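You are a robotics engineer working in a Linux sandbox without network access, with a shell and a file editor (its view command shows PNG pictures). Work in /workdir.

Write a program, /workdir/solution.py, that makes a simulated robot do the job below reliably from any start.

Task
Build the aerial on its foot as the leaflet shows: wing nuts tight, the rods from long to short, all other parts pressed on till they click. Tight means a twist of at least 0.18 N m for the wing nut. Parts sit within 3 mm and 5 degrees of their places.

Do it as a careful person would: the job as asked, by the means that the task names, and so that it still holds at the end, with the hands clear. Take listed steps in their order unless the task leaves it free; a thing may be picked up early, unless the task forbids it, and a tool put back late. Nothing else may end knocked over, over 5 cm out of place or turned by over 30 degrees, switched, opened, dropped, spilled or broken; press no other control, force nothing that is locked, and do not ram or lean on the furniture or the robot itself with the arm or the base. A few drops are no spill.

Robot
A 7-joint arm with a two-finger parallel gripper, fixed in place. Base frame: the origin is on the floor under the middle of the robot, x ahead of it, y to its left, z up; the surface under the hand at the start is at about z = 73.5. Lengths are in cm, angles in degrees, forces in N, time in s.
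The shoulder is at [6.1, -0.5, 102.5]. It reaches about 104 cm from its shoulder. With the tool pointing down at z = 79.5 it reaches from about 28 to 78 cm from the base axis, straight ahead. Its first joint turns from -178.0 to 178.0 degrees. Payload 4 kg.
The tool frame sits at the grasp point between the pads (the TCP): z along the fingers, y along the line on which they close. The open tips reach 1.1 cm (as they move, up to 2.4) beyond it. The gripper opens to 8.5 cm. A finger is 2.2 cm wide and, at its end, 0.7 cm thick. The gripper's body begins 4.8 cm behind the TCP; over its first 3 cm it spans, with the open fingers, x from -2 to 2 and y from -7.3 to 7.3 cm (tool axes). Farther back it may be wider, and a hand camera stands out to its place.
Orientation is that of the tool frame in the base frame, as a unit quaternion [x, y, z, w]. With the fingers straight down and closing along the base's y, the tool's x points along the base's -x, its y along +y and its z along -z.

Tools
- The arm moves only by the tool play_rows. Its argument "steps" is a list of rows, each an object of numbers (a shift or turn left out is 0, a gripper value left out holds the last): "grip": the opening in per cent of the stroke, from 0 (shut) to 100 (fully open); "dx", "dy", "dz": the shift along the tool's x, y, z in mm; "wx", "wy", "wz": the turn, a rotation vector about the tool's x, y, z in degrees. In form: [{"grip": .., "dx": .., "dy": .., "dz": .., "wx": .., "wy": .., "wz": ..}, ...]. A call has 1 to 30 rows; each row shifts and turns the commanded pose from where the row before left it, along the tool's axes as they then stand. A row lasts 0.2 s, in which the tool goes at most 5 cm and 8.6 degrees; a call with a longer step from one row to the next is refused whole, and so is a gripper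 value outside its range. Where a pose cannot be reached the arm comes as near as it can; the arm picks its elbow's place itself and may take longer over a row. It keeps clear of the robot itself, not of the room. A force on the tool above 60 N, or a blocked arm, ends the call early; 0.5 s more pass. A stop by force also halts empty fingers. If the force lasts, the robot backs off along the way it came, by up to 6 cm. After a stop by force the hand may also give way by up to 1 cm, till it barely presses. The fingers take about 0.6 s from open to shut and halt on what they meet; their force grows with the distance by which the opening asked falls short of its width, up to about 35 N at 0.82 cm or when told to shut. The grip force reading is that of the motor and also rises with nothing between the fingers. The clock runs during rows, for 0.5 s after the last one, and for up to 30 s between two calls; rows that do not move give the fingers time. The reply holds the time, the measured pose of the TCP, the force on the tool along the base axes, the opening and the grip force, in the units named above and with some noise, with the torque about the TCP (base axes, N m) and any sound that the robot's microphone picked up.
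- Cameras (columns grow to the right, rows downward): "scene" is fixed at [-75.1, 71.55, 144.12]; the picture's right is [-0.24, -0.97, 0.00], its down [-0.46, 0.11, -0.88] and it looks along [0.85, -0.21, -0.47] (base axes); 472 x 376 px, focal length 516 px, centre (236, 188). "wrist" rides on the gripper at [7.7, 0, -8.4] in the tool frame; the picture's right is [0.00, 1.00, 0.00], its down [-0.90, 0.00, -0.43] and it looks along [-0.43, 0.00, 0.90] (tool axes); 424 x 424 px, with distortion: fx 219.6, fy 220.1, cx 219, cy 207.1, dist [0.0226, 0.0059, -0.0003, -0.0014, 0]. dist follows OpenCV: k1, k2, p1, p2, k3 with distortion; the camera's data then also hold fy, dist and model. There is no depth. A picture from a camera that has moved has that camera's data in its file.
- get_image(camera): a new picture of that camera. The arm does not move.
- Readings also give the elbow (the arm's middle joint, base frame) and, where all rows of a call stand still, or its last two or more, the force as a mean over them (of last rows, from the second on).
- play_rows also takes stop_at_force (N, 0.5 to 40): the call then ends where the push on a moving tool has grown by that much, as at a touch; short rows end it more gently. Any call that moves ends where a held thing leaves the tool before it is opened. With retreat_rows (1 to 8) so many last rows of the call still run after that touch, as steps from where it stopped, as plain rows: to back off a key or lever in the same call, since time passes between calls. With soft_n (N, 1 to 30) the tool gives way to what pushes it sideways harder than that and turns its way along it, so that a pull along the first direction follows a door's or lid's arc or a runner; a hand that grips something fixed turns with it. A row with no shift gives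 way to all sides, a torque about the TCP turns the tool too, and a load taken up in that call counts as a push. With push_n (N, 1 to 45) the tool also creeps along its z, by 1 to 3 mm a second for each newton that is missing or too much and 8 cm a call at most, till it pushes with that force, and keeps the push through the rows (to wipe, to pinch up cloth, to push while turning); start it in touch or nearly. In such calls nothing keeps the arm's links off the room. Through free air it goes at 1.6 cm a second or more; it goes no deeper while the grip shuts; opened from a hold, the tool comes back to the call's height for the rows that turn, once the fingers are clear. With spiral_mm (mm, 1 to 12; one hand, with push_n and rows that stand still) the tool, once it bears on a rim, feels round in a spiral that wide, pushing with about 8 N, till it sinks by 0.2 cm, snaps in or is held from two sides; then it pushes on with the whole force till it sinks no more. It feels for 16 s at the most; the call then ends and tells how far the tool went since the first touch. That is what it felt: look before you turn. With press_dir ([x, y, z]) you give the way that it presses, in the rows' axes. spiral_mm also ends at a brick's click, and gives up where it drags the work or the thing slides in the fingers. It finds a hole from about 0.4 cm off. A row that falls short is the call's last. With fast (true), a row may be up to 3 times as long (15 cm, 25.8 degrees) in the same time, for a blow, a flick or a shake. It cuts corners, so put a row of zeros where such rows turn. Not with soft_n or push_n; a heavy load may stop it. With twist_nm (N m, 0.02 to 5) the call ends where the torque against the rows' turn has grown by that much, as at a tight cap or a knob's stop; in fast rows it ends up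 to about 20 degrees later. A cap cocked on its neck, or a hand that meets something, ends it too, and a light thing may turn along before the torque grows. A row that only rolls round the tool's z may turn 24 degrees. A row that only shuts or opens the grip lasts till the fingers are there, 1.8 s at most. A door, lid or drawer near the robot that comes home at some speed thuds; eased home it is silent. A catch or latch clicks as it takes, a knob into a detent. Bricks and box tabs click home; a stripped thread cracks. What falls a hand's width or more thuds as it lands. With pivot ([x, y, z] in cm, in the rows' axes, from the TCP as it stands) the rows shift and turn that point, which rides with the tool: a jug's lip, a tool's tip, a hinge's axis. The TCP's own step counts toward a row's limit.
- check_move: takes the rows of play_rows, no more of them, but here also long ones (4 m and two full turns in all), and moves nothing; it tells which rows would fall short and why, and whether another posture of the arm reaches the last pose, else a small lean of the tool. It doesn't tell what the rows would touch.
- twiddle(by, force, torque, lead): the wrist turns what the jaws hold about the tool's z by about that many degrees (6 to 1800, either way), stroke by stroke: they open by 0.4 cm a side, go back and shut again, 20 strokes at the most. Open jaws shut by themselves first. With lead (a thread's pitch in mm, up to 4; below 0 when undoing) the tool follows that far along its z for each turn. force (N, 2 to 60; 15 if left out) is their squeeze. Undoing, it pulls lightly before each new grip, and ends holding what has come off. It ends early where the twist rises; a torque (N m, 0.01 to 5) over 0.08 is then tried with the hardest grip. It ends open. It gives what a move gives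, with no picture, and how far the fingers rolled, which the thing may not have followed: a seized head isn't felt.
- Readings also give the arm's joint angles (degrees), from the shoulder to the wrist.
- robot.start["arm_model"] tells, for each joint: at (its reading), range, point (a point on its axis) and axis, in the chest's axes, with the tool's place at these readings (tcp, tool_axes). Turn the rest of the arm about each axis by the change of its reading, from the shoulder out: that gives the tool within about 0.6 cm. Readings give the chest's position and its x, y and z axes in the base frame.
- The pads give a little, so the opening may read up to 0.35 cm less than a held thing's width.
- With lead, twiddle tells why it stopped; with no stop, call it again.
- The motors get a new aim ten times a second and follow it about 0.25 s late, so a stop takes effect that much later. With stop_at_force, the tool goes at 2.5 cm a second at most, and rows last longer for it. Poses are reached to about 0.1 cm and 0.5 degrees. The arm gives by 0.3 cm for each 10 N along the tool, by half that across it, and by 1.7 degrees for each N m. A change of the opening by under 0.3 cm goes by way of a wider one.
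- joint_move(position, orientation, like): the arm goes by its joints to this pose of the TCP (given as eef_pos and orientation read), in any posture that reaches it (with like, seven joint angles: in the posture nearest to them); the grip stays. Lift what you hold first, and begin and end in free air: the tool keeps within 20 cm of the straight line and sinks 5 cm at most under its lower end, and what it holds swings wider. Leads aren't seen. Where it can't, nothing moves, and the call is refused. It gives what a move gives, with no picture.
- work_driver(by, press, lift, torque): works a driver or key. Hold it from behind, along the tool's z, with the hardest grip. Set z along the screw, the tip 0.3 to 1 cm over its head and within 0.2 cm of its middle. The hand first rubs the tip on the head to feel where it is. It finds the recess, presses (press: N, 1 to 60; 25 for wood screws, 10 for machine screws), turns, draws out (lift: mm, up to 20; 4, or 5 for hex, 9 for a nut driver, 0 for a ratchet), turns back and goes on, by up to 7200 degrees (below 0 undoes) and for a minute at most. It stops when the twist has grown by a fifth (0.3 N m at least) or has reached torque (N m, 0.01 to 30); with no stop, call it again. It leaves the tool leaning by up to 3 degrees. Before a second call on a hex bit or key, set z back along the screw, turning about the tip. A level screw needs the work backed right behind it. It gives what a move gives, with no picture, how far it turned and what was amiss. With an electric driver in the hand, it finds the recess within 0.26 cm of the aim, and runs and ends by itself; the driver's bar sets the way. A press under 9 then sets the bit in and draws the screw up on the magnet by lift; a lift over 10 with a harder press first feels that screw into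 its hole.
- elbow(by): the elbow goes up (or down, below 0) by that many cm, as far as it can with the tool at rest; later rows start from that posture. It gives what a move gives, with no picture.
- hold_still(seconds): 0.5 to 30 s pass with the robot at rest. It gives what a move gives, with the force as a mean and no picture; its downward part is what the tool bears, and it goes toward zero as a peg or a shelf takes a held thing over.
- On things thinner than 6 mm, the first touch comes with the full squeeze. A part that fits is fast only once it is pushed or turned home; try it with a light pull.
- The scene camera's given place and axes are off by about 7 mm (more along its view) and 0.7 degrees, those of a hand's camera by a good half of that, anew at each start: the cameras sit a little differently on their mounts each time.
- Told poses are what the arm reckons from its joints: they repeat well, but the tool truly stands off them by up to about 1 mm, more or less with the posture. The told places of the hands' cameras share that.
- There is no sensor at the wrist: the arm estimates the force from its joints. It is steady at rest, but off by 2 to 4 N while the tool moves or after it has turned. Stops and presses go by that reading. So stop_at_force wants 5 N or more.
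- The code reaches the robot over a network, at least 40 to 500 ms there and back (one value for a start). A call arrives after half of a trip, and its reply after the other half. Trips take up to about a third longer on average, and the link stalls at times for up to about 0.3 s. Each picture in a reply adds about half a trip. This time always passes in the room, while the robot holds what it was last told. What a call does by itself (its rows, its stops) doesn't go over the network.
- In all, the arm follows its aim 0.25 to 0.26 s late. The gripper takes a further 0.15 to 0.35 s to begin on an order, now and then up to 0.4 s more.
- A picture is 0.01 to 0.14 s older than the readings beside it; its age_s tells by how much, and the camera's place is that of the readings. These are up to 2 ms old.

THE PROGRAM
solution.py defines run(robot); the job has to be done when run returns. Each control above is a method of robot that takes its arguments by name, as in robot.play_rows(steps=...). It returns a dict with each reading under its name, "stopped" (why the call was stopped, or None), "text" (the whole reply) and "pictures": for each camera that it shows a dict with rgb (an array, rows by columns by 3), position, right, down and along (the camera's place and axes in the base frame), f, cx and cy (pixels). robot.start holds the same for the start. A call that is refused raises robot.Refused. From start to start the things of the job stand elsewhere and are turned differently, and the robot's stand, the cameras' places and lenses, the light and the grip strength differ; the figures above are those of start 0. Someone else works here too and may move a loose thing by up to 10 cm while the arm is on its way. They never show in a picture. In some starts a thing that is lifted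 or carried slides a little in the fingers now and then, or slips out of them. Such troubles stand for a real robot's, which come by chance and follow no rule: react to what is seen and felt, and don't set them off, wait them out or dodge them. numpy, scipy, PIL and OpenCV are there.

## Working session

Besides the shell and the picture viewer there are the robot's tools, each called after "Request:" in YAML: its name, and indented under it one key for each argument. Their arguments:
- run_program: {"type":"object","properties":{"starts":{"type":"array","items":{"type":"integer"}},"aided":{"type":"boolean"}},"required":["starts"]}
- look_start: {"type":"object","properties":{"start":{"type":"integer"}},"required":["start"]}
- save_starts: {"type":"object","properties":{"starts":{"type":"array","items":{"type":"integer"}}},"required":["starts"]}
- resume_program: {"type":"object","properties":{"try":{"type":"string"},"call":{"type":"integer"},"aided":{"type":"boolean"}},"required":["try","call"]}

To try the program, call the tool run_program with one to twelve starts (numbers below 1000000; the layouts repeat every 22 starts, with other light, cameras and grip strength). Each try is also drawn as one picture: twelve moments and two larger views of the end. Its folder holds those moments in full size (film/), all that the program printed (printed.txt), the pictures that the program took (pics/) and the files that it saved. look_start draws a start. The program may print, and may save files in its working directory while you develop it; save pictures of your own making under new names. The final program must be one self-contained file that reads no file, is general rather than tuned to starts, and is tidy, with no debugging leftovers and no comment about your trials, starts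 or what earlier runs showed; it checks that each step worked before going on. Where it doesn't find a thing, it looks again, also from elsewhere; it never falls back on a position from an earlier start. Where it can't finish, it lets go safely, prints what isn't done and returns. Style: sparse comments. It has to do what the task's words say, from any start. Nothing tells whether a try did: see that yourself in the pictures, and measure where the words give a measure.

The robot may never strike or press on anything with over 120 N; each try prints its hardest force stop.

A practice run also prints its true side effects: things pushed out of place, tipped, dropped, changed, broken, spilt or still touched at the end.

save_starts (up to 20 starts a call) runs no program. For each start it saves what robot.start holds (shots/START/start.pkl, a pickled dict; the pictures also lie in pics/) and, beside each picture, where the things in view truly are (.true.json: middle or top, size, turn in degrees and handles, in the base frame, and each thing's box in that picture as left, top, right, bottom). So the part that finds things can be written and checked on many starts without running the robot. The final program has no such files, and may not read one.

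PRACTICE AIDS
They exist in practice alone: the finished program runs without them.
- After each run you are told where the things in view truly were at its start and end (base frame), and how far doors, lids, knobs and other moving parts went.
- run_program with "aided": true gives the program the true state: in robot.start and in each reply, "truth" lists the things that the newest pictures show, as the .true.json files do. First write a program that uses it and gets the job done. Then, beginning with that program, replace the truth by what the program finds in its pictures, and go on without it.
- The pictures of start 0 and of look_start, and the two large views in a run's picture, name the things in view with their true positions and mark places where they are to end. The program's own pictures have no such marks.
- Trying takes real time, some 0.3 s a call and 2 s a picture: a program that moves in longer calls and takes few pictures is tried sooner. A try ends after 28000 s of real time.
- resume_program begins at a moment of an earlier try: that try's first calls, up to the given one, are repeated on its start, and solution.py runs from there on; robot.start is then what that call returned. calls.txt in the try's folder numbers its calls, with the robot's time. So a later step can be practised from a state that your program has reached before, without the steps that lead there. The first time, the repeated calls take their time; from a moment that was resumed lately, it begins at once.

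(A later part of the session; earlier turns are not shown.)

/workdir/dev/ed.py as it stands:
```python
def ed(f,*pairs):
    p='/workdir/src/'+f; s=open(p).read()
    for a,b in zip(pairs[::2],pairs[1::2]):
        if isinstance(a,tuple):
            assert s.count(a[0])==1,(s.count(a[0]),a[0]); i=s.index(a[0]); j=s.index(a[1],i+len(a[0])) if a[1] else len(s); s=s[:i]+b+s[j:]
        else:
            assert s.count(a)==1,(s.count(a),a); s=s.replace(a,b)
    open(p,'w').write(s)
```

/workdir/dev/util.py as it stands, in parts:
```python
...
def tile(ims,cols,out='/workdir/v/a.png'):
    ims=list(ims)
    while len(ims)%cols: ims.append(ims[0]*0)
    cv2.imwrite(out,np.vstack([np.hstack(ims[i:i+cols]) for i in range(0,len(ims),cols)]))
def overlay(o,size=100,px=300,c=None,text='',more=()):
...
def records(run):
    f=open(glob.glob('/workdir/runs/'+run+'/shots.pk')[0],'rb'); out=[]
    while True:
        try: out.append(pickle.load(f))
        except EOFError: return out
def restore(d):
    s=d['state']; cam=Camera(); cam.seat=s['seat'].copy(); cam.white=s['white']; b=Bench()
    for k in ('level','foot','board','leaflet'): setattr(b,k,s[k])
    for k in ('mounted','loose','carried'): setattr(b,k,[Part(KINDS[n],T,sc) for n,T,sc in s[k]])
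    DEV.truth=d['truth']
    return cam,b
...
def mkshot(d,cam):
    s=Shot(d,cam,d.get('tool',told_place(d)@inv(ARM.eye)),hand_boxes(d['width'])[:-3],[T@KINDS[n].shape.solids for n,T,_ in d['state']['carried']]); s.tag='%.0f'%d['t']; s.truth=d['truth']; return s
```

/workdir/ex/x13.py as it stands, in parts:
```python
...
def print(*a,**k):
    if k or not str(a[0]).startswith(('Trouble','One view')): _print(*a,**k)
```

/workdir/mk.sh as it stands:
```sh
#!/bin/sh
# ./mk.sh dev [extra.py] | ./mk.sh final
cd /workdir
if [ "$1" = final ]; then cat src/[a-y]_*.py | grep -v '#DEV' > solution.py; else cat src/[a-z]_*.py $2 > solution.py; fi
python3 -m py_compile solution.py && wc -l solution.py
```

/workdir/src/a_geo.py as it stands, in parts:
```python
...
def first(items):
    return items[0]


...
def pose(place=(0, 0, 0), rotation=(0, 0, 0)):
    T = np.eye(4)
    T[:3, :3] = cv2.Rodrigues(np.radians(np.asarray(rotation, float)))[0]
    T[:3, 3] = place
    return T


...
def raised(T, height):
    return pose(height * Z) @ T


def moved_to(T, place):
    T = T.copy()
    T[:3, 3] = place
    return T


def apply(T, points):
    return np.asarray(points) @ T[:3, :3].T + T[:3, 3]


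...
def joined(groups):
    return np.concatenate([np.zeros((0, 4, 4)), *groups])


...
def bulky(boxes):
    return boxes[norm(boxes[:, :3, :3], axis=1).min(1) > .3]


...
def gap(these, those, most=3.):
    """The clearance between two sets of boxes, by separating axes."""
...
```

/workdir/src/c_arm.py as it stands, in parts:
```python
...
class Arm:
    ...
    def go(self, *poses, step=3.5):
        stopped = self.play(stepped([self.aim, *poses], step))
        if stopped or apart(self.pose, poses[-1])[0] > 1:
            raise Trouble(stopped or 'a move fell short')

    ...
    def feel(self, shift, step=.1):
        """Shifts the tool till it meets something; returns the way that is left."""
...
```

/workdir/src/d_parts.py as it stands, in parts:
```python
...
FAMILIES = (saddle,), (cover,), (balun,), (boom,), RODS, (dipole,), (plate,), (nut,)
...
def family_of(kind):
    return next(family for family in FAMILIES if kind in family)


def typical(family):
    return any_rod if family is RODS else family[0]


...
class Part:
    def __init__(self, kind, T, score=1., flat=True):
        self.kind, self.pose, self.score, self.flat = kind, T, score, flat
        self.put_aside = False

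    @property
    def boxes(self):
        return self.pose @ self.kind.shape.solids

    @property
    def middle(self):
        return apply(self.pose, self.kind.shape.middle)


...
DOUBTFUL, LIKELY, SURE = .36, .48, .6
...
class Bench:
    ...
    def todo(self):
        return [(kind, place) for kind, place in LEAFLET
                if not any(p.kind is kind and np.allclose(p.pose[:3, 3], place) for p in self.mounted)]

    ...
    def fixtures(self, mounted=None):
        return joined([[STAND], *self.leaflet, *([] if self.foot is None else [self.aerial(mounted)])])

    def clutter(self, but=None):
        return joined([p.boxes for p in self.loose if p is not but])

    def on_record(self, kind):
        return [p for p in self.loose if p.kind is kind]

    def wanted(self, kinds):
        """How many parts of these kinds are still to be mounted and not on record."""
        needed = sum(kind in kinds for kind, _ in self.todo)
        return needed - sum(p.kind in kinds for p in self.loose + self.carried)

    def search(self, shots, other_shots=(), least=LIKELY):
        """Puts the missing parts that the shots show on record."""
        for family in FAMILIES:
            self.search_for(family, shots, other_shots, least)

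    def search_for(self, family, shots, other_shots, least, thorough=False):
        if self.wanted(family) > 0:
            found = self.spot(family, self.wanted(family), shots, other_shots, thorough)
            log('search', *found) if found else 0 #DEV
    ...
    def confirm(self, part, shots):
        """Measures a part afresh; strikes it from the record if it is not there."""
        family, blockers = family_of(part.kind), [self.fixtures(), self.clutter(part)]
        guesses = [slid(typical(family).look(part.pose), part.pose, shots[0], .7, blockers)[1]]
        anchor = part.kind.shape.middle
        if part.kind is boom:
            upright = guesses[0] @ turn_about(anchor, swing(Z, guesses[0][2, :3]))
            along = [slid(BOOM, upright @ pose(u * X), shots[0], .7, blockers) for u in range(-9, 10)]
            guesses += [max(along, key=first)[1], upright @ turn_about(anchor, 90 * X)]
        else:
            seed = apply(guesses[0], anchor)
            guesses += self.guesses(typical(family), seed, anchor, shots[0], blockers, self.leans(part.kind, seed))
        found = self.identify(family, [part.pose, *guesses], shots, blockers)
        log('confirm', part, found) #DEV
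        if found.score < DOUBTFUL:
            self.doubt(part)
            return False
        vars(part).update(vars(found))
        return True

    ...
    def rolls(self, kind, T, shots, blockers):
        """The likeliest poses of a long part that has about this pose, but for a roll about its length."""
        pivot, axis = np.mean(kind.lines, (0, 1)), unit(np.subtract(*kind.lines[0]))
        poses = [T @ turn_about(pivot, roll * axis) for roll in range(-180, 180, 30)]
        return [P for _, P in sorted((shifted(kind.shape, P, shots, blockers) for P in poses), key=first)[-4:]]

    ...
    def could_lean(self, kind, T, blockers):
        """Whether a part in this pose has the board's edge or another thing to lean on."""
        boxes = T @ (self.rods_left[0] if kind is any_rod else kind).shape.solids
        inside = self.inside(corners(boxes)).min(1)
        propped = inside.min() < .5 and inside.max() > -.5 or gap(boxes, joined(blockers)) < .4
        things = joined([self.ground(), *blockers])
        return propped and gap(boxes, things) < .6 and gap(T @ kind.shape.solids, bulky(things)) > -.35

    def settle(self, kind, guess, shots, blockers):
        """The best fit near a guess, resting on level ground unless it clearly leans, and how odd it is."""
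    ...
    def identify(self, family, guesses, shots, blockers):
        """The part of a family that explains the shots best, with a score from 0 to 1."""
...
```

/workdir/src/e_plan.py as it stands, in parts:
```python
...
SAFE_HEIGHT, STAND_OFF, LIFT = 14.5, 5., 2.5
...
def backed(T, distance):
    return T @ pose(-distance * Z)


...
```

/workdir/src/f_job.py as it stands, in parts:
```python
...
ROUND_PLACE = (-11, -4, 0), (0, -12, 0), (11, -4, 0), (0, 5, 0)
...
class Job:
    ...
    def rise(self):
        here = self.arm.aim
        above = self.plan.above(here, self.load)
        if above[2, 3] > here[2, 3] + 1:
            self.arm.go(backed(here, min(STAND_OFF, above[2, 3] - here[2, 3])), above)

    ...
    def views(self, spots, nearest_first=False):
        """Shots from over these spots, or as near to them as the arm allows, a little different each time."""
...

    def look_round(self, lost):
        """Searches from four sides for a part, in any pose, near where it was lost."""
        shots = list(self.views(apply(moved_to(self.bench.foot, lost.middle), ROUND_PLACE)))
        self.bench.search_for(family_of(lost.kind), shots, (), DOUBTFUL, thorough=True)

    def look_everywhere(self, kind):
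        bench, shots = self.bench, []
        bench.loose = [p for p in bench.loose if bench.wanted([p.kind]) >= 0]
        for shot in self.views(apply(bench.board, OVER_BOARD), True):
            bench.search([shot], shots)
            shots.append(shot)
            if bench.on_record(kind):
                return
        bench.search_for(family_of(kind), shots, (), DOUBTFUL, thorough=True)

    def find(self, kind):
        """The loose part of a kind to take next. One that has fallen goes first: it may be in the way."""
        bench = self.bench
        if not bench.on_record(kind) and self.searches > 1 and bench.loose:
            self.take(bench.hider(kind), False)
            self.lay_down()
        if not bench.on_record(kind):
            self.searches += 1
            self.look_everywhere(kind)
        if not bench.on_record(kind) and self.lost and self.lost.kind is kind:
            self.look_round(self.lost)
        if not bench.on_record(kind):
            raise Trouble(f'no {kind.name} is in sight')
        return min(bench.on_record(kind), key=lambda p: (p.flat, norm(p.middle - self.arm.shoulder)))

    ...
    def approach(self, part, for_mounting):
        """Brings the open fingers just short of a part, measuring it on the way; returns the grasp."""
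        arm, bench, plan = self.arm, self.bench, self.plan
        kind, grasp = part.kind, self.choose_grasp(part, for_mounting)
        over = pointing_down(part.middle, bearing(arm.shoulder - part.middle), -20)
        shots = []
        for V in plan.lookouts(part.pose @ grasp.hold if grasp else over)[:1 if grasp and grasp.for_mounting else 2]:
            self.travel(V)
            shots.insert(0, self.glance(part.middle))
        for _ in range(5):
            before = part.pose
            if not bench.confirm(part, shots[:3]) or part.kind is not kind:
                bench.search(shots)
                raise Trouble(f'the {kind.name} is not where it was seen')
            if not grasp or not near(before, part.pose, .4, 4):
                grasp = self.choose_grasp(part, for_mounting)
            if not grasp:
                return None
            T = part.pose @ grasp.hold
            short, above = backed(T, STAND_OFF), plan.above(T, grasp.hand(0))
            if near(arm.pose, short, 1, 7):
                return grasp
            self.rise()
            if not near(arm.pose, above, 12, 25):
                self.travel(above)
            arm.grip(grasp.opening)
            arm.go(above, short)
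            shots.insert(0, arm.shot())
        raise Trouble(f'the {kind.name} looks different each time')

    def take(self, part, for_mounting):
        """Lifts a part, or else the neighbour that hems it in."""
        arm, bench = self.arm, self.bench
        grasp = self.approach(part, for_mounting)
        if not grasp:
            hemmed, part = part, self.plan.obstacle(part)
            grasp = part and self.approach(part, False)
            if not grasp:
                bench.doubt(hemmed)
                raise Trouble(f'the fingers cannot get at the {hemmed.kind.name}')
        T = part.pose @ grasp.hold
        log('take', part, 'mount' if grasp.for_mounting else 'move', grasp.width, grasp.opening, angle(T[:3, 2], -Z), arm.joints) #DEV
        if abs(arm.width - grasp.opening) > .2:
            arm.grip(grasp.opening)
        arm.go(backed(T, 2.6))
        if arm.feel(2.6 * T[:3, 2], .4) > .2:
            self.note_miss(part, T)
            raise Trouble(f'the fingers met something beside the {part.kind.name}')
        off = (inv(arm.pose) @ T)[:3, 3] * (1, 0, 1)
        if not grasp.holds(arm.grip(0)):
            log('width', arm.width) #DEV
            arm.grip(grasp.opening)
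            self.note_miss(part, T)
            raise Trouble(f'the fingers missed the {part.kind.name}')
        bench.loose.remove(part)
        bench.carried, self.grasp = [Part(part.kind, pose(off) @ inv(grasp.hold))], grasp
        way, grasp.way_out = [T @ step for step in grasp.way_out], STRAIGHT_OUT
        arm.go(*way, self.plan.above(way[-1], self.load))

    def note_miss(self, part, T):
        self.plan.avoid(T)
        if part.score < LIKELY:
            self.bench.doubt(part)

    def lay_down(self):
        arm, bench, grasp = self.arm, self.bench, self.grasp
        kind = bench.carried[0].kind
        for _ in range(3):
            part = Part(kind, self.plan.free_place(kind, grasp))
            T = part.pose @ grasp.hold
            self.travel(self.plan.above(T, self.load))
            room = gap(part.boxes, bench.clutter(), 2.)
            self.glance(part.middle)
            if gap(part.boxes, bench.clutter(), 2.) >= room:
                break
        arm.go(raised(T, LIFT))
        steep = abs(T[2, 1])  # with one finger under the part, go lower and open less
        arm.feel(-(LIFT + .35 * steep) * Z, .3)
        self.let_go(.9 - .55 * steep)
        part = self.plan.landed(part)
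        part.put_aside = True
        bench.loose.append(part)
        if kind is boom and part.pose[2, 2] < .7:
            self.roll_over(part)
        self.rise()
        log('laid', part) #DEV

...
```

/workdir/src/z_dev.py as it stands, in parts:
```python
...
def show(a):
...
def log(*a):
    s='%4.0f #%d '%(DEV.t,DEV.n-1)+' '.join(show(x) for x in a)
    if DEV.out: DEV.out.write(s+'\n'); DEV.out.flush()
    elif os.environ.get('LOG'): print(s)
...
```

Request:
run_program:
  starts: [0,3,5,9,15,17,19,21]
  aided: true

```text
start 0: the program ran to its end; ended at 2287 s after 1358 calls; force stops 0; side effects: ae director1 on the floor; picture: runs/037_start0/film.png
truly, at the start (base frame, cm): aerial foot middle [45.2, 37.1, 80.0], turned -45.0 degrees; boom saddle middle [33.8, 44.8, 75.3], turned -45.0 degrees; aerial boom middle [35.3, 27.2, 75.3], turned -45.0 degrees; clamp plate middle [50.8, 50.8, 75.0], turned -146.0 degrees; wing nut middle [39.2, 61.3, 75.5], turned 92.0 degrees; wing nut middle [61.5, 30.9, 75.5], turned -167.0 degrees; reflector rod middle [24.2, 63.9, 75.7], turned -32.0 degrees; dipole loop middle [12.9, 71.4, 74.7], turned 122.0 degrees; balun block middle [39.4, 53.9, 75.6], turned 143.0 degrees; dipole cover middle [32.3, 57.4, 75.3], turned 169.0 degrees; long director rod middle [61.7, 5.6, 75.7], turned -60.0 degrees; long director rod middle [66.1, 20.7, 75.7], turned -45.0 degrees; medium director rod middle [63.2, 25.8, 75.7], turned 138.0 degrees; medium director rod middle [75.3, 20.9, 75.7], turned 141.0 degrees; short director rod middle [75.5, 7.2, 75.7], turned 142.0 degrees; short director rod middle [84.4, 3.9, 74.6], turned 126.0 degrees
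truly, at the end (base frame, cm): aerial foot middle [45.1, 37.1, 80.0], turned -45.0 degrees; boom saddle middle [45.2, 37.1, 81.9], turned -45.0 degrees; aerial boom middle [44.4, 37.9, 82.7], turned -44.0 degrees; clamp plate middle [45.2, 37.1, 83.9], turned 135.0 degrees; wing nut middle [46.9, 38.9, 85.3], turned -65.0 degrees; wing nut middle [43.4, 35.3, 85.3], turned 59.0 degrees; reflector rod middle [30.9, 51.1, 83.8], turned -44.0 degrees; dipole loop middle [35.0, 47.0, 83.9], turned 136.0 degrees; dipole cover middle [35.0, 47.0, 86.0], turned 136.0 degrees; long director rod middle [38.9, 43.2, 83.8], turned -44.0 degrees; medium director rod middle [51.6, 30.8, 83.8], turned 136.0 degrees; medium director rod middle [48.5, 33.9, 83.8], turned -44.0 degrees; short director rod middle [57.9, 24.7, 83.8], turned 136.0 degrees; short director rod middle [54.8, 27.7, 83.8], turned 136.0 degrees; beige work board middle [42.7, 34.6, 74.0], turned -45.0 degrees; aerial leaflet middle [68.3, 58.7, 86.8], turned -49.0 degrees
Not mounted: nothing.
Wing nuts tight: 2 of 2. Clicks missing: 0.

start 3: the program ran to its end; ended at 1561 s after 789 calls; force stops 0; side effects: none; picture: runs/037_start3/film.png
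truly, at the start (base frame, cm): aerial foot middle [53.5, 29.5, 80.0], turned -45.0 degrees; boom saddle middle [42.2, 37.3, 75.3], turned -45.0 degrees; aerial boom middle [43.6, 19.7, 75.3], turned -45.0 degrees; clamp plate middle [61.3, 18.2, 75.0], turned -45.0 degrees; wing nut middle [31.5, 37.1, 75.5], turned 46.0 degrees; wing nut middle [75.2, 25.8, 75.5], turned -60.0 degrees; reflector rod middle [34.4, 64.2, 75.7], turned 136.0 degrees; dipole loop middle [30.2, 52.8, 75.8], turned -45.0 degrees; balun block middle [41.2, 56.7, 75.6], turned -66.0 degrees; dipole cover middle [20.9, 52.6, 75.3], turned -2.0 degrees; long director rod middle [78.0, -5.9, 75.7], turned -14.0 degrees; long director rod middle [83.1, 22.3, 75.5], turned -28.0 degrees; medium director rod middle [67.5, 11.2, 75.7], turned -45.0 degrees; medium director rod middle [79.4, 7.8, 75.7], turned -45.0 degrees; short director rod middle [92.0, 0.6, 74.6], turned 34.0 degrees; short director rod middle [47.3, 7.1, 75.7], turned -133.0 degrees
truly, at the end (base frame, cm): aerial foot middle [53.6, 29.5, 80.0], turned -46.0 degrees; boom saddle middle [53.6, 29.6, 81.9], turned -45.0 degrees; aerial boom middle [52.8, 30.3, 82.7], turned -45.0 degrees; clamp plate middle [53.5, 29.5, 83.9], turned -47.0 degrees; wing nut middle [51.8, 27.8, 85.3], turned 175.0 degrees; wing nut middle [55.3, 31.3, 85.3], turned -35.0 degrees; reflector rod middle [39.6, 43.8, 83.8], turned 135.0 degrees; dipole loop middle [43.6, 39.7, 83.9], turned -45.0 degrees; dipole cover middle [43.6, 39.7, 86.0], turned -46.0 degrees; long director rod middle [47.4, 35.8, 83.8], turned -45.0 degrees; long director rod middle [50.4, 32.8, 83.8], turned -45.0 degrees; medium director rod middle [59.9, 23.1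, 83.8], turned -46.0 degrees; medium director rod middle [56.8, 26.3, 83.8], turned 135.0 degrees; short director rod middle [66.1, 16.9, 83.8], turned 135.0 degrees; short director rod middle [63.0, 20.0, 83.8], turned -46.0 degrees; beige work board middle [51.1, 27.0, 74.0], turned -45.0 degrees
Not mounted: nothing.
Wing nuts tight: 2 of 2. Clicks missing: 0.

start 5: the program ran to its end; ended at 617 s after 328 calls; force stops 0; side effects: none; picture: runs/037_start5/film.png
truly, at the start (base frame, cm): aerial foot middle [50.0, 33.0, 80.0], turned -45.0 degrees; boom saddle middle [38.7, 40.8, 75.3], turned -45.0 degrees; aerial boom middle [40.0, 23.2, 75.3], turned -45.0 degrees; clamp plate middle [69.4, 31.4, 75.0], turned 30.0 degrees; wing nut middle [32.8, 20.1, 75.5], turned 79.0 degrees; wing nut middle [78.3, 20.5, 75.5], turned -131.0 degrees; reflector rod middle [22.0, 61.0, 75.7], turned -45.0 degrees; dipole loop middle [26.6, 56.4, 75.8], turned -45.0 degrees; balun block middle [34.3, 46.6, 75.6], turned 110.0 degrees; dipole cover middle [38.2, 52.4, 75.3], turned -10.0 degrees; long director rod middle [74.2, 4.6, 75.7], turned -45.0 degrees; long director rod middle [90.0, 5.6, 74.6], turned 153.0 degrees; medium director rod middle [64.0, 14.8, 75.7], turned -45.0 degrees; medium director rod middle [75.9, 11.4, 75.7], turned -45.0 degrees; short director rod middle [81.0, 6.3, 75.7], turned -45.0 degrees; short director rod middle [69.1, 9.7, 75.7], turned -45.0 degrees
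truly, at the end (base frame, cm): aerial foot middle [50.0, 33.0, 80.0], turned -45.0 degrees; boom saddle middle [50.0, 33.1, 81.9], turned -45.0 degrees; aerial boom middle [49.3, 33.8, 82.7], turned -45.0 degrees; clamp plate middle [51.7, 10.2, 75.0], turned 30.0 degrees; wing nut middle [32.8, 20.1, 75.5], turned 78.0 degrees; wing nut middle [78.3, 20.5, 75.5], turned -132.0 degrees; reflector rod middle [22.0, 61.0, 75.7], turned -45.0 degrees; dipole loop middle [26.6, 56.4, 75.8], turned -45.0 degrees; balun block middle [27.7, 45.5, 75.6], turned 60.0 degrees; dipole cover middle [20.3, 41.7, 75.3], turned 15.0 degrees; long director rod middle [33.0, 20.0, 76.3], turned 88.0 degrees; long director rod middle [21.2, 56.9, 76.3], turned -163.0 degrees; medium director rod middle [60.8, 8.8, 75.7], turned -32.0 degrees; medium director rod middle [24.5, 42.0, 76.1], turned -15.0 degrees; short director rod middle [65.7, 5.8, 75.5], turned 165.0 degrees; short director rod middle [75.1, 18.0, 75.7], turned -70.0 degrees
Not mounted: clamp plate, wing nut, wing nut, dipole, reflector, balun, cover, long rod, long rod, medium rod, medium rod, short rod, short rod.
Wing nuts tight: 0 of 2. Clicks missing: 0.

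start 9: the program ran to its end; ended at 1840 s after 896 calls; force stops 0; side effects: none; picture: runs/037_start9/film.png
truly, at the start (base frame, cm): aerial foot middle [46.4, 36.6, 80.0], turned -45.0 degrees; boom saddle middle [35.1, 44.3, 75.3], turned -45.0 degrees; aerial boom middle [36.5, 26.7, 75.3], turned -45.0 degrees; clamp plate middle [57.3, 43.2, 75.0], turned -149.0 degrees; wing nut middle [65.3, 38.1, 75.5], turned -39.0 degrees; reflector rod middle [15.5, 66.3, 75.7], turned 129.0 degrees; dipole loop middle [19.9, 62.1, 75.8], turned -49.0 degrees; balun block middle [29.3, 50.6, 75.6], turned -7.0 degrees; dipole cover middle [34.3, 62.3, 75.3], turned 169.0 degrees; long director rod middle [70.8, 25.1, 75.7], turned 43.0 degrees; long director rod middle [81.5, 4.4, 74.6], turned -64.0 degrees; medium director rod middle [60.5, 18.3, 75.7], turned -45.0 degrees; medium director rod middle [73.6, 27.8, 75.7], turned -132.0 degrees; short director rod middle [77.4, 9.9, 75.7], turned -45.0 degrees; short director rod middle [65.5, 13.2, 75.7], turned -45.0 degrees; beige work board middle [44.0, 34.1, 74.0], turned -45.0 degrees
truly, at the end (base frame, cm): aerial foot middle [46.4, 36.6, 80.0], turned -45.0 degrees; boom saddle middle [46.5, 36.6, 81.9], turned -45.0 degrees; aerial boom middle [45.7, 37.4, 82.7], turned -45.0 degrees; clamp plate middle [46.4, 36.6, 83.9], turned 133.0 degrees; wing nut middle [44.7, 34.8, 85.3], turned 4.0 degrees; wing nut middle [48.2, 38.4, 85.3], turned -48.0 degrees; reflector rod middle [32.3, 50.6, 83.8], turned 135.0 degrees; dipole loop middle [36.4, 46.6, 83.9], turned -44.0 degrees; dipole cover middle [36.4, 46.6, 86.0], turned 135.0 degrees; long director rod middle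 [40.3, 42.8, 83.8], turned 135.0 degrees; long director rod middle [43.3, 39.8, 83.8], turned 135.0 degrees; medium director rod middle [49.8, 33.4, 83.8], turned -44.0 degrees; medium director rod middle [52.9, 30.3, 83.8], turned -44.0 degrees; short director rod middle [59.2, 24.1, 83.8], turned -45.0 degrees; short director rod middle [56.1, 27.2, 83.8], turned -45.0 degrees; beige work board middle [44.0, 34.1, 74.0], turned -45.0 degrees
Not mounted: nothing.
Wing nuts tight: 2 of 2. Clicks missing: 0.

start 15: the program ran to its end; ended at 2804 s after 953 calls; force stops 0; side effects: none; picture: runs/037_start15/film.png
truly, at the start (base frame, cm): aerial foot middle [53.5, 29.5, 80.0], turned -45.0 degrees; boom saddle middle [42.2, 37.3, 75.3], turned -45.0 degrees; aerial boom middle [43.5, 19.7, 75.3], turned -45.0 degrees; clamp plate middle [61.3, 18.2, 75.0], turned -45.0 degrees; wing nut middle [52.7, 44.9, 75.5], turned 42.0 degrees; wing nut middle [74.2, 21.8, 75.5], turned -62.0 degrees; reflector rod middle [27.3, 63.3, 75.7], turned 146.0 degrees; dipole loop middle [30.9, 56.9, 75.8], turned 131.0 degrees; balun block middle [56.8, 41.6, 75.6], turned -136.0 degrees; dipole cover middle [41.3, 49.4, 75.3], turned -140.0 degrees; long director rod middle [74.0, -7.1, 75.7], turned 15.0 degrees; long director rod middle [82.9, 19.6, 75.7], turned 138.0 degrees; medium director rod middle [67.5, 11.3, 75.7], turned -45.0 degrees; medium director rod middle [86.6, -6.5, 74.6], turned 57.0 degrees; short director rod middle [92.2, 2.7, 74.6], turned 84.0 degrees; short director rod middle [72.6, 6.2, 75.7], turned -45.0 degrees
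truly, at the end (base frame, cm): aerial foot middle [53.5, 29.5, 80.0], turned -45.0 degrees; boom saddle middle [53.5, 29.6, 81.9], turned -45.0 degrees; aerial boom middle [52.8, 30.4, 82.7], turned -45.0 degrees; clamp plate middle [53.6, 29.5, 83.9], turned -45.0 degrees; wing nut middle [53.5, 45.6, 75.5], turned 36.0 degrees; wing nut middle [51.7, 27.7, 85.3], turned 148.0 degrees; reflector rod middle [18.6, 43.4, 75.7], turned -165.0 degrees; dipole loop middle [30.9, 56.9, 75.8], turned 131.0 degrees; balun block middle [57.2, 41.9, 75.6], turned -147.0 degrees; dipole cover middle [27.5, 41.9, 75.3], turned -135.0 degrees; long director rod middle [60.7, 5.1, 75.7], turned -165.0 degrees; long director rod middle [76.9, 16.8, 75.7], turned 160.0 degrees; medium director rod middle [30.1, 57.0, 77.8], turned 52.0 degrees; medium director rod middle [44.6, 52.7, 75.5], turned 41.0 degrees; short director rod middle [54.2, 44.6, 76.6], turned -148.0 degrees; short director rod middle [71.7, 21.1, 75.5], turned 172.0 degrees
Not mounted: wing nut, dipole, reflector, balun, cover, long rod, long rod, medium rod, medium rod, short rod, short rod.
Wing nuts tight: 0 of 2. Clicks missing: 0.

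start 17: the program ran to its end; ended at 2095 s after 1216 calls; force stops 0; side effects: none; picture: runs/037_start17/film.png
truly, at the start (base frame, cm): aerial foot middle [48.7, 3.0, 80.0], turned -90.0 degrees; boom saddle middle [46.2, 16.5, 75.3], turned -90.0 degrees; aerial boom middle [34.7, 3.1, 75.3], turned -90.0 degrees; clamp plate middle [56.0, -10.7, 75.0], turned -6.0 degrees; wing nut middle [61.0, -11.4, 75.5], turned 124.0 degrees; wing nut middle [37.2, -30.0, 75.5], turned -51.0 degrees; reflector rod middle [53.8, 45.8, 75.7], turned -65.0 degrees; dipole loop middle [52.0, 35.8, 75.8], turned -94.0 degrees; balun block middle [30.8, 14.7, 75.6], turned -76.0 degrees; dipole cover middle [60.6, 28.0, 75.3], turned 4.0 degrees; long director rod middle [45.7, -34.2, 75.7], turned -90.0 degrees; long director rod middle [51.7, -23.4, 75.7], turned -90.0 degrees; medium director rod middle [45.7, -19.8, 75.7], turned -90.0 degrees; medium director rod middle [51.7, -30.6, 75.7], turned -90.0 degrees; short director rod middle [51.7, -37.8, 75.7], turned -90.0 degrees; short director rod middle [52.4, -46.6, 74.6], turned 53.0 degrees
truly, at the end (base frame, cm): aerial foot middle [48.7, 3.0, 80.0], turned -91.0 degrees; boom saddle middle [48.8, 3.0, 81.9], turned -91.0 degrees; aerial boom middle [48.8, 4.0, 82.7], turned -90.0 degrees; clamp plate middle [48.7, 3.0, 83.9], turned -92.0 degrees; wing nut middle [51.2, 3.0, 85.3], turned 92.0 degrees; wing nut middle [46.2, 3.0, 85.3], turned 140.0 degrees; reflector rod middle [48.8, 22.9, 83.8], turned -89.0 degrees; dipole loop middle [48.8, 17.1, 83.9], turned -90.0 degrees; balun block middle [43.8, 34.6, 75.6], turned 73.0 degrees; dipole cover middle [48.8, 17.1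, 86.0], turned -90.0 degrees; long director rod middle [48.8, 7.5, 83.8], turned 90.0 degrees; long director rod middle [48.8, 11.7, 83.8], turned -90.0 degrees; medium director rod middle [48.8, -1.7, 83.8], turned -90.0 degrees; medium director rod middle [48.8, -6.1, 83.8], turned -90.0 degrees; short director rod middle [48.8, -10.5, 83.8], turned 90.0 degrees; short director rod middle [48.8, -14.9, 83.8], turned 90.0 degrees
Not mounted: nothing.
Wing nuts tight: 2 of 2. Clicks missing: 0.

start 19: the program ran to its end; ended at 1467 s after 818 calls; force stops 0; side effects: none; picture: runs/037_start19/film.png
truly, at the start (base frame, cm): aerial foot middle [32.3, 43.6, 80.0], turned -45.0 degrees; boom saddle middle [26.4, 59.3, 75.3], turned 168.0 degrees; aerial boom middle [22.3, 33.8, 75.3], turned -45.0 degrees; clamp plate middle [65.6, 25.3, 75.0], turned -133.0 degrees; wing nut middle [11.2, 53.2, 75.5], turned 144.0 degrees; wing nut middle [30.2, 65.6, 75.5], turned 35.0 degrees; reflector rod middle [5.1, 81.5, 74.6], turned 141.0 degrees; dipole loop middle [21.0, 74.2, 75.8], turned 132.0 degrees; balun block middle [7.6, 39.6, 75.6], turned -115.0 degrees; dipole cover middle [21.3, 65.2, 75.3], turned -168.0 degrees; long director rod middle [56.5, 15.2, 75.7], turned -45.0 degrees; long director rod middle [53.1, 27.1, 75.7], turned -45.0 degrees; medium director rod middle [46.3, 25.4, 75.7], turned -45.0 degrees; medium director rod middle [71.5, 18.5, 74.6], turned 125.0 degrees; short director rod middle [65.5, 9.4, 74.6], turned 52.0 degrees; short director rod middle [51.4, 20.3, 75.7], turned -45.0 degrees
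truly, at the end (base frame, cm): aerial foot middle [32.3, 43.7, 80.0], turned -46.0 degrees; boom saddle middle [32.3, 43.7, 81.9], turned 134.0 degrees; aerial boom middle [31.6, 44.5, 82.7], turned -46.0 degrees; clamp plate middle [32.3, 43.6, 83.9], turned -47.0 degrees; wing nut middle [30.5, 41.9, 85.3], turned -158.0 degrees; wing nut middle [34.1, 45.4, 85.3], turned -45.0 degrees; reflector rod middle [18.3, 58.0, 83.8], turned 135.0 degrees; dipole loop middle [22.4, 53.9, 83.9], turned 135.0 degrees; dipole cover middle [22.4, 53.9, 86.0], turned 134.0 degrees; long director rod middle [26.2, 50.0, 83.8], turned -45.0 degrees; long director rod middle [29.1, 47.0, 83.8], turned -46.0 degrees; medium director rod middle [35.6, 40.4, 83.8], turned -45.0 degrees; medium director rod middle [38.7, 37.3, 83.8], turned 135.0 degrees; short director rod middle [44.8, 31.0, 83.8], turned -45.0 degrees; short director rod middle [41.7, 34.2, 83.8], turned 134.0 degrees; beige work board middle [29.8, 41.2, 74.0], turned -45.0 degrees
Not mounted: nothing.
Wing nuts tight: 2 of 2. Clicks missing: 0.

start 21: the program ran to its end; ended at 1528 s after 870 calls; force stops 0; side effects: none; picture: runs/037_start21/film.png
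truly, at the start (base frame, cm): aerial foot middle [50.0, 26.0, 80.0], turned -45.0 degrees; boom saddle middle [40.1, 49.5, 75.3], turned -19.0 degrees; aerial boom middle [40.0, 16.1, 75.3], turned -45.0 degrees; clamp plate middle [57.8, 14.7, 75.0], turned -45.0 degrees; wing nut middle [52.9, 41.6, 75.5], turned 61.0 degrees; wing nut middle [46.4, 42.4, 75.5], turned -130.0 degrees; reflector rod middle [21.0, 43.9, 75.7], turned -55.0 degrees; dipole loop middle [16.5, 56.5, 74.8], turned 143.0 degrees; balun block middle [37.2, 55.5, 75.6], turned 78.0 degrees; dipole cover middle [26.0, 20.4, 75.3], turned 36.0 degrees; long director rod middle [89.1, -0.8, 74.6], turned 151.0 degrees; long director rod middle [70.8, 9.4, 75.7], turned -45.0 degrees; medium director rod middle [64.0, 7.7, 75.7], turned -45.0 degrees; medium director rod middle [71.4, -11.5, 75.7], turned -95.0 degrees; short director rod middle [79.8, 5.5, 75.7], turned 131.0 degrees; short director rod middle [69.1, 2.6, 75.7], turned -45.0 degrees
truly, at the end (base frame, cm): aerial foot middle [50.0, 26.0, 80.0], turned -45.0 degrees; boom saddle middle [50.1, 26.0, 81.9], turned -45.0 degrees; aerial boom middle [49.3, 26.8, 82.7], turned -45.0 degrees; clamp plate middle [50.1, 26.0, 83.9], turned -45.0 degrees; wing nut middle [51.8, 27.8, 85.3], turned 130.0 degrees; wing nut middle [48.2, 24.3, 85.3], turned -128.0 degrees; reflector rod middle [35.9, 40.1, 83.8], turned -45.0 degrees; dipole loop middle [40.0, 36.1, 83.9], turned 135.0 degrees; dipole cover middle [40.0, 36.1, 86.0], turned -45.0 degrees; long director rod middle [46.8, 29.3, 83.8], turned -45.0 degrees; long director rod middle [43.8, 32.3, 83.8], turned -45.0 degrees; medium director rod middle [53.3, 22.8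, 83.8], turned -45.0 degrees; medium director rod middle [56.5, 19.7, 83.8], turned 136.0 degrees; short director rod middle [59.6, 16.6, 83.8], turned 135.0 degrees; short director rod middle [62.7, 13.5, 83.8], turned -45.0 degrees; beige work board middle [47.5, 23.5, 74.0], turned -45.0 degrees
Not mounted: nothing.
Wing nuts tight: 2 of 2. Clicks missing: 0.
```

```bash
cd /workdir; for s in 0 3 5 9 15 17 19 21; do echo "== $s"; grep -E "PILE|nopile|TROUBLE|FAIL|CRASH|HEARD" runs/037_start$s/log.txt | sed 's/^ *\([0-9]*\) #[0-9]* /\1 /; s/TROUBLE //; s/; the commanded.*//; s/is not where it was seen/NW/; s/the fingers //; s/the //g; s/is in sight/NS/' | cut -c1-50 | awk '{t=$1; $1=""; if($0==p){n++}else{if(p!="")printf "%s%s%s; ", t0,p,(n>1?" x" n:""); p=$0;n=1;t0=t}} END{print t0 p (n>1?" x" n:"")}'; done
```

```text
== 0
299 PILE short rod on wing nut; 334 PILE long rod on wing nut; 369 PILE medium rod on clamp plate; 395 PILE long rod on balun; 421 PILE medium rod on cover; 1019 HEARD thud; 1143 no long rod NS x20; 2171 FAIL long rod
== 3
247 missed wing nut; 257 wing nut NW; 288 PILE medium rod on wing nut; 329 PILE short rod on wing nut; 362 PILE long rod on clamp plate; 394 PILE medium rod on balun; 437 PILE long rod on cover
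== 5
234 PILE short rod on wing nut; 264 PILE long rod on wing nut; 295 PILE short rod on clamp plate; 321 PILE medium rod on balun; 352 PILE long rod on reflector; 423 met something beside clamp plate; 460 a move fell short x19; 577 FAIL clamp plate; 579 a move fell short x3
== 9
251 PILE long rod on wing nut; 285 PILE medium rod on wing nut; 322 PILE long rod on clamp plate; 355 PILE medium rod on balun; 387 PILE short rod on dipole; 703 no wing nut NS x3; 938 missed short rod
== 15
201 missed long rod; 261 PILE short rod on wing nut x2; 331 PILE medium rod on clamp plate; 370 PILE long rod on balun; 408 PILE medium rod on reflector; 729 wing nut NW x3; 887 stopped in row 3: held thing left tool; 1028 wing nut NW; 1053 medium rod NW; 1207 wing nut NW; 1260 met something beside short rod; 1394 wing nut NW x9; 2526 no wing nut NS; 2673 wing nut NW x2; 2804 FAIL wing nut
== 17
267 PILE medium rod on wing nut; 296 PILE long rod on wing nut; 335 PILE short rod on clamp plate; 371 PILE medium rod on balun; 408 PILE short rod on cover; 1002 met something beside balun; 1029 no balun NS x2; 1062 medium rod NW; 1106 met something beside balun x8; 1357 no balun NS x2; 1382 medium rod NW; 1396 met something beside balun; 1411 met something beside cover; 1464 no balun NS; 1478 short rod NW; 1494 met something beside balun; 1494 FAIL balun; 1764 medium rod NW; 1847 medium rod has slid in fingers; 2020 missed short rod
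== 19
272 PILE medium rod on wing nut; 301 PILE long rod on wing nut; 334 PILE medium rod on clamp plate; 364 PILE short rod on balun; 398 PILE short rod on dipole; 1008 a move fell short; 1009 stopped in row 3: held thing left tool
== 21
249 PILE short rod on wing nut; 281 PILE long rod on wing nut; 316 PILE medium rod on clamp plate; 336 nopile missed medium rod; 364 PILE long rod on reflector; 925 reflector NW x3; 1194 no long rod NS x2
```

```bash
cd /workdir && echo S5; awk '$1>=415 && $1<=475' runs/037_start5/log.txt | cut -c1-160 | head -12; awk '$1>=452 && $1<=470' runs/037_start5/calls.log | sed 's/ T \[[^]]*\]//' | cut -c1-150 | head -9;  echo S19; awk '$1>=1000 && $1<=1010' runs/037_start19/calls.log | sed 's/ T \[[^]]*\]//' | cut -c1-150; echo S0; awk '$1>=1005 && $1<=1020' runs/037_start0/log.txt | cut -c1-160 | tail -3; awk '$1>=1008 && $1<=1020' runs/037_start0/calls.log | sed 's/ T \[[^]]*\]//' | cut -c1-150;  grep -A3 "long rod on balun" runs/037_start0/log.txt | grep AT | cut -c1-200
```

```text
S5
 418 #60 confirm <clamp  0.74 (69.4,31.3) t0 e0.01,-0.06,0.08 y0> <clamp  0.73 (69.4,31.4) t0 e-0.01,-0.04,0.08 y0>
 418 #60 take <clamp  0.73 (69.4,31.4) t0 e-0.01,-0.04,0.08 y0> mount 2.20 4.60 0.00 [27 70 2.10 26 -1.90 84 -86]
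 423 #60 TROUBLE the fingers met something beside the clamp plate
 435 #62 search <wing n 0.43 (48.5,2.4) t96 e15.73,-17.71,-0.75 y-26>
 435 #62 confirm <clamp  0.73 (69.4,31.4) t0 e-0.01,-0.04,0.08 y0> <clamp  0.71 (69.4,31.3) t0 e-0.01,-0.06,0.08 y0>
 442 #63 confirm <clamp  0.71 (69.4,31.3) t0 e-0.01,-0.06,0.08 y0> <clamp  0.72 (69.4,31.3) t0 e-0.01,-0.05,0.08 y0>
 442 #63 take <clamp  0.72 (69.4,31.3) t0 e-0.01,-0.05,0.08 y0> move 7 8.10 0.00 [26 70 -.80 28 .70 82 3.90]
 460 #64 TROUBLE a move fell short
 462 #64 TROUBLE a move fell short
 469 #65 search <wing n 0.36 (66.6,-17.7) t96 e-11.66,-38.16,-1.30 y72>
 473 #65 TROUBLE a move fell short
 475 #65 TROUBLE a move fell short
455.4 joint_move 0   [69.78, 7.16, 90.87] F [1.7, 1.8, -2.7] w 7.0 32.8 j [6, 53, -2, 49, 2, 79, 23]   
459.8 play_rows 4   [70.24, 8.11, 79.95] F [2.8, 8.6, 12.1] w 7.0 32.9 j [7, 59, 0, 56, 1, 64, 23]   
460.6 play_rows 1 0.0  [70.21, 8.06, 79.87] F [2.5, 9.2, 11.5] w 7.0 32.2 j [7, 59, 0, 56, 1, 64, 23]   
462.1 play_rows 4   [69.73, 7.18, 89.82] F [0.6, 1.4, -1.9] w 7.0 32.8 j [6, 53, -1, 50, 1, 77, 23]   
462.9 play_rows 1 0.0  [69.75, 7.19, 89.87] F [0.7, 2.1, -2.2] w 7.0 32.4 j [6, 53, -1, 50, 1, 77, 23]   
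464.0 play_rows 2   [69.82, 7.2, 90.94] F [-0.3, 0.5, -2.7] w 7.0 32.6 j [6, 53, -1, 49, 1, 79, 23]   
468.6 joint_move 0   [69.81, 7.2, 90.93] F [0.3, 0.7, -2.9] w 7.0 32.8 j [6, 53, -1, 49, 1, 79, 23]   
S19
1001.8 joint_move 0   [14.23, 34.83, 91.55] F [-0.3, 2.0, -0.7] w 2.74 0.1 j [76, 11, -2, 123, 4, 37, -14]   
1004.0 play_rows 1 43.529411764705884  [14.22, 34.83, 91.61] F [0.8, 1.1, -0.9] w 3.72 0.1 j [76, 11, -2, 123, 4, 36, -14]   
1005.9 play_rows 6   [7.46, 39.41, 82.07] F [0.0, -1.0, 0.2] w 3.72 0.1 j [87, 27, -6, 123, 19, 22, -44]   
1007.8 play_rows 1   [7.63, 39.73, 80.86] F [0.2, -5.8, 26.3] w 3.95 5.6 j [88, 29, -4, 123, 20, 20, -45]   
1008.9 play_rows 4   [7.33, 39.42, 83.1] F [-1.8, 1.5, 1.0] w 3.69 0.1 j [86, 26, -7, 123, 19, 23, -44]  stopped in row 3: the held thing left the too
S0
1013 #105 confirm <balun 0.58 (13.5,47.4) t0 e0.05,-0.02,-0.03 y0> <balun 0.64 (13.5,47.3) t0 e0.04,-0.05,-0.03 y-0>
1013 #105 take <balun 0.64 (13.5,47.3) t0 e0.04,-0.05,-0.03 y-0> mount 1.90 4.30 0.00 [79 37 -2.60 97 2.50 46 -23]
1019 #105 HEARD thud
1009.5 joint_move 0   [20.42, 43.27, 91.41] F [0.6, -0.1, -1.0] w 2.67 0.1 j [70, 28, -2, 96, 1, 56, -12]   
1011.1 play_rows 1 50.588235294117645  [20.46, 43.31, 91.43] F [0.4, -0.6, -1.5] w 4.28 0.0 j [70, 28, -2, 96, 1, 56, -12]   
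1012.9 play_rows 6   [13.52, 47.33, 83.04] F [1.9, -0.3, 1.8] w 4.28 0.0 j [79, 37, -3, 97, 2, 46, -23]   
1014.3 play_rows 1   [13.52, 47.33, 80.66] F [0.5, -0.8, 0.5] w 4.28 0.2 j [79, 40, -3, 98, 3, 42, -23]   
1016.3 play_rows 7  {'stop_at_force': 7.5} [13.52, 47.31, 78.14] F [-0.3, 0.7, -1.2] w 4.28 0.1 j [79, 42, -2, 99, 3, 39, -23]   
1017.5 play_rows 1 0.0  [13.54, 47.36, 78.16] F [0.0, 0.9, -0.9] w 1.96 35.2 j [79, 42, -2, 99, 3, 39, -24]   
1019.1 play_rows 5   [13.52, 47.32, 92.67] F [-1.3, 2.6, -1.6] w 1.96 34.7 j [80, 29, -2, 90, 1, 60, -22] thud  
 395 #55 AT (21.8,-4.5,1.1 t0 y4) (-27.2,-16.9,1.5 t27 y45) (27.2,-7.1,1.1 t0 y0) | (-29.8,-14.9,1.0 t0 y14) (-29.8,-14.9,15.5 t0 y14) (-15.9,8.0,1.0 t0 y7)
```

```bash
cd /workdir && python3 - <<'E'
exec(open('dev/ed.py').read())
ed('d_parts.py',"""    def search(self, shots, other_shots=(), least=LIKELY):
        \"\"\"Puts the missing parts that the shots show on record.\"\"\"
        for family in FAMILIES:
            self.search_for(family, shots, other_shots, least)

    def search_for(self, family, shots, other_shots, least, thorough=False):
        if self.wanted(family) > 0:
""","""    @property
    def missing(self):
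        return [family for family in FAMILIES if self.wanted(family) > 0]

    def search(self, shots, other_shots=(), least=LIKELY, thorough=False):
        \"\"\"Puts the missing parts that the shots show on record.\"\"\"
        for family in self.missing:
""")
ed('f_job.py',"""    def look_round(self, lost):
        \"\"\"Searches from four sides for a part, in any pose, near where it was lost.\"\"\"
        shots = list(self.views(apply(moved_to(self.bench.foot, lost.middle), ROUND_PLACE)))
        self.bench.search_for(family_of(lost.kind), shots, (), DOUBTFUL, thorough=True)
""","""    def look_round(self, point):
        \"\"\"Searches round a point, from four sides, for missing parts in any pose.\"\"\"
        if self.bench.missing:
            shots = list(self.views(apply(moved_to(self.bench.foot, point), ROUND_PLACE)))
            self.bench.search(shots, least=DOUBTFUL, thorough=True)
""","        bench.search_for(family_of(kind), shots, (), DOUBTFUL, thorough=True)","        bench.search(shots, least=DOUBTFUL, thorough=True)",
"""        \"\"\"The loose part of a kind to take next. One that has fallen goes first: it may be in the way.\"\"\"
""","""        \"\"\"The loose part of a kind to take next, a fallen one first. If looking fails, other parts are moved.\"\"\"
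""",
"""            self.look_round(self.lost)
        if not""","""            self.look_round(self.lost.middle)
        if not""",
"""            self.look_round(self.lost)
        self.rise()""","""            self.look_round(self.lost.middle)
        self.rise()""",
"""        arm.go(backed(T, 2.6))
        if arm.feel(2.6 * T[:3, 2], .4) > .2:
            self.note_miss(part, T)
""","""        arm.go(backed(T, 4.4))
        if arm.feel(4.4 * T[:3, 2], .4) > .2:
            self.rise()
            self.look_round(part.middle)
            self.note_miss(part, T)
""",
"""        arm.go(raised(T, LIFT))
        steep =""","""        arm.feel((raised(T, LIFT) - arm.aim)[:3, 3], .5)
        steep =""")
E
grep -n "search_for\|look_round" src/*.py dev/*.py ex/x1[0-3].py | cut -c1-120; ./mk.sh dev ex/x13.py; grep -E "search" runs/037_start15/log.txt | grep -E "short" | cut -c1-170 | head -5;  awk '$1>=1225 && $1<=1300' runs/037_start15/log.txt | cut -c1-170 | head -8
```

```text
src/f_job.py:166:    def look_round(self, point):
src/f_job.py:192:            self.look_round(self.lost.middle)
src/f_job.py:256:            self.look_round(part.middle)
src/f_job.py:320:            self.look_round(self.lost.middle)
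2227 solution.py
  74 #15 search <short  0.77 (92.3,2.8) t0 e0.06,0.10,-0.03 y0> <long r 0.75 (74.0,-7.0) t0 e0.02,0.10,-0.03 y0> <medium 0.73 (86.6,-6.4) t0 e-0.01,0.09,-0.03 y-0> <mediu
 261 #39 search <short  0.66 (71.7,21.1) t90 e-0.04,0.02,-0.07 y-17 T90>
 851 #91 search <short  0.53 (53.6,44.3) t11 e0.17,0.50,-0.47 y-18 T53>
1136 #122 search <short  0.56 (54.0,44.9) t6 e0.15,0.42,-0.52 y-19 T52>
1289 #137 search <short  0.37 (54.8,44.4) t0 e0.59,-0.18,-0.93 y-51 T39>
1238 #131 confirm <short  0.56 (54.0,44.9) t6 e0.15,0.42,-0.52 y-19 T52> <short  0.39 (54.0,44.8) t13 e0.12,0.28,-0.50 y-18 T52>
1248 #132 confirm <short  0.39 (54.0,44.8) t13 e0.12,0.28,-0.50 y-18 T52> <short  0.42 (54.3,44.7) t22 e0.37,0.22,-0.23 y-24 T52>
1257 #133 confirm <short  0.42 (54.3,44.7) t22 e0.37,0.22,-0.23 y-24 T52> <short  0.46 (54.3,44.7) t23 e0.39,0.21,-0.16 y-24 T52>
1257 #133 take <short  0.46 (54.3,44.7) t23 e0.39,0.21,-0.16 y-24 T52> move 1.80 2.60 22.63 [32 46 -4.20 85 -19 34 89]
1260 #133 TROUBLE the fingers met something beside the short rod
1266 #134 search <wing n 0.41 (35.3,52.8) t96 e-17.96,7.32,-0.27 y-26>
1270 #135 search <wing n 0.45 (55.5,46.7) t96 e1.97,1.13,-0.27 y-16>
1270 #135 confirm <cover 1.00 (27.5,41.9) t0 e0.00,-0.07,0.02 y0> <cover 0.74 (27.5,42.0) t0 e-0.00,-0.03,0.02 y-0>
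```

```bash
cd /workdir && python3 - <<'E'
exec(open('dev/ed.py').read())
ed('d_parts.py',"""        found = self.identify(family, [part.pose, *guesses], shots, blockers)
""","""        if part.kind.tubes and not part.flat:
            guesses += self.rolls(typical(family), part.pose, shots, blockers)
        found = self.identify(family, [part.pose, *guesses], shots, blockers)
""")
E
cat > dev/c15.py <<'E'
exec(open('/workdir/dev/util.py').read())
os.environ['LOG']='1'
R=records('037_start15')
for n,ks in ((131,(131,130)),(132,(132,131,130)),(133,(133,132,131))):
    cam,b=restore(R[n]); p=min(b.on_record(short_rod),key=lambda p:norm(p.middle[:2]-(54,44.8))); t=time.time()
    b.confirm(p,[mkshot(R[k],cam) for k in ks]); print(time.time()-t)
E
python3 dev/c15.py | cut -c1-170; ./mk.sh dev ex/x13.py
```

```text
   0 #-1 confirm <short  0.56 (54.0,44.9) t6 e0.15,0.42,-0.52 y-19 T52> <short  0.39 (54.0,44.8) t13 e0.12,0.28,-0.50 y-18 T52>
0.5334866046905518
   0 #-1 confirm <short  0.39 (54.0,44.8) t13 e0.12,0.28,-0.50 y-18 T52> <short  0.42 (54.3,44.7) t22 e0.37,0.22,-0.23 y-24 T52>
0.5966629981994629
   0 #-1 confirm <short  0.42 (54.3,44.7) t22 e0.37,0.22,-0.23 y-24 T52> <short  0.46 (54.3,44.7) t23 e0.39,0.21,-0.16 y-24 T52>
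0.6665940284729004
2229 solution.py
```

```bash
cd /workdir && cat > dev/c15.py <<'E'
exec(open('/workdir/dev/util.py').read())
R=records('037_start15')
n,ks=133,(133,132,131)
cam,b=restore(R[n]); p=min(b.on_record(short_rod),key=lambda p:norm(p.middle[:2]-(54,44.8)))
S=[mkshot(R[k],cam) for k in ks]; bl=[b.fixtures(),b.clutter(p)]
for T in b.rolls(any_rod,p.pose,S,bl)+[p.pose]:
    f,o=b.settle(any_rod,T,S,bl); print(show(Part(short_rod,f.pose,f.score)),'%.2f %.2f'%(f.rank,o))
tile([overlay(o,140,300) for o in f.lines],3)
E
python3 dev/c15.py | cut -c1-170
```

```text
<short  0.46 (54.5,44.7) t132 e0.63,0.16,0.62 y-3 T52> 0.52 0.07
<short  0.49 (53.8,44.8) t134 e-0.09,0.32,0.60 y-36 T52> 0.56 0.07
<short  0.50 (54.2,44.8) t21 e0.35,0.27,-0.16 y-24 T52> 0.57 0.04
<short  0.66 (53.9,44.5) t54 e-0.03,0.04,-0.02 y1 T52> 0.83 0.33
<short  0.50 (54.2,44.8) t21 e0.35,0.27,-0.16 y-24 T52> 0.57 0.04
```

View /workdir/v/a.png

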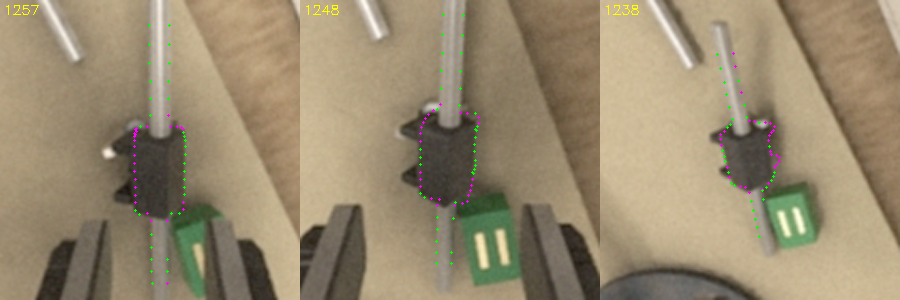

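```bash
cd /workdir && python3 - <<'E'
exec(open('dev/ed.py').read())
ed('d_parts.py',"""        \"\"\"Whether a part in this pose has the board's edge or another thing to lean on.\"\"\"
""","""        \"\"\"Whether a part in this pose has the board's edge or another thing to lean on, maybe one that it hides.\"\"\"
""","""        return propped and gap(boxes, things) < .6 and gap(T @ kind.shape.solids, bulky(things)) > -.35
""","""        hidden = [p.boxes for f in self.missing if typical(f) is not kind for p in self.vanished if p.kind in f]
        held_up = propped and gap(boxes, things) < .6 or gap(boxes, joined(hidden)) < .4
        return held_up and gap(T @ kind.shape.solids, bulky(things)) > -.35
""")
E
sed -i 's/^    unders=.*/    unders=b.on_record(nut)+b.on_record(rng.choice([plate,balun]))+[b.on_record(rng.choice([cover,reflector,dipole]))[0]]/' ex/x13.py
cat >> ex/x13.py <<'E'
_next=Job.next_step
def next_step(self):
    if self.bench.todo[0][0] is long_rod: raise KeyError('done')
    return _next(self)
Job.next_step=next_step
E
./mk.sh dev ex/x13.py; cat > dev/ps.sh <<'E'
#!/bin/sh
for d in /workdir/runs/$1_*; do echo "== $(basename $d) $(grep -c MOUNTED $d/log.txt)"; grep -E "PILE|nopile|TROUBLE|FAIL|Error|HEARD" $d/log.txt | sed 's/^ *\([0-9]*\) #[0-9]* /\1 /; s/TROUBLE //; s/; the commanded.*//; s/is not where it was seen/NW/; s/the fingers //; s/the //g; s/is in sight/NS/' | cut -c1-50 | awk '{t=$1; $1=""; if($0==p){n++}else{if(p!="")printf "%s%s%s; ", t0,p,(n>1?" x" n:""); p=$0;n=1;t0=t}} END{print t0 p (n>1?" x" n:"")}'; done
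E
chmod +x dev/ps.sh
```

```text
2236 solution.py
```

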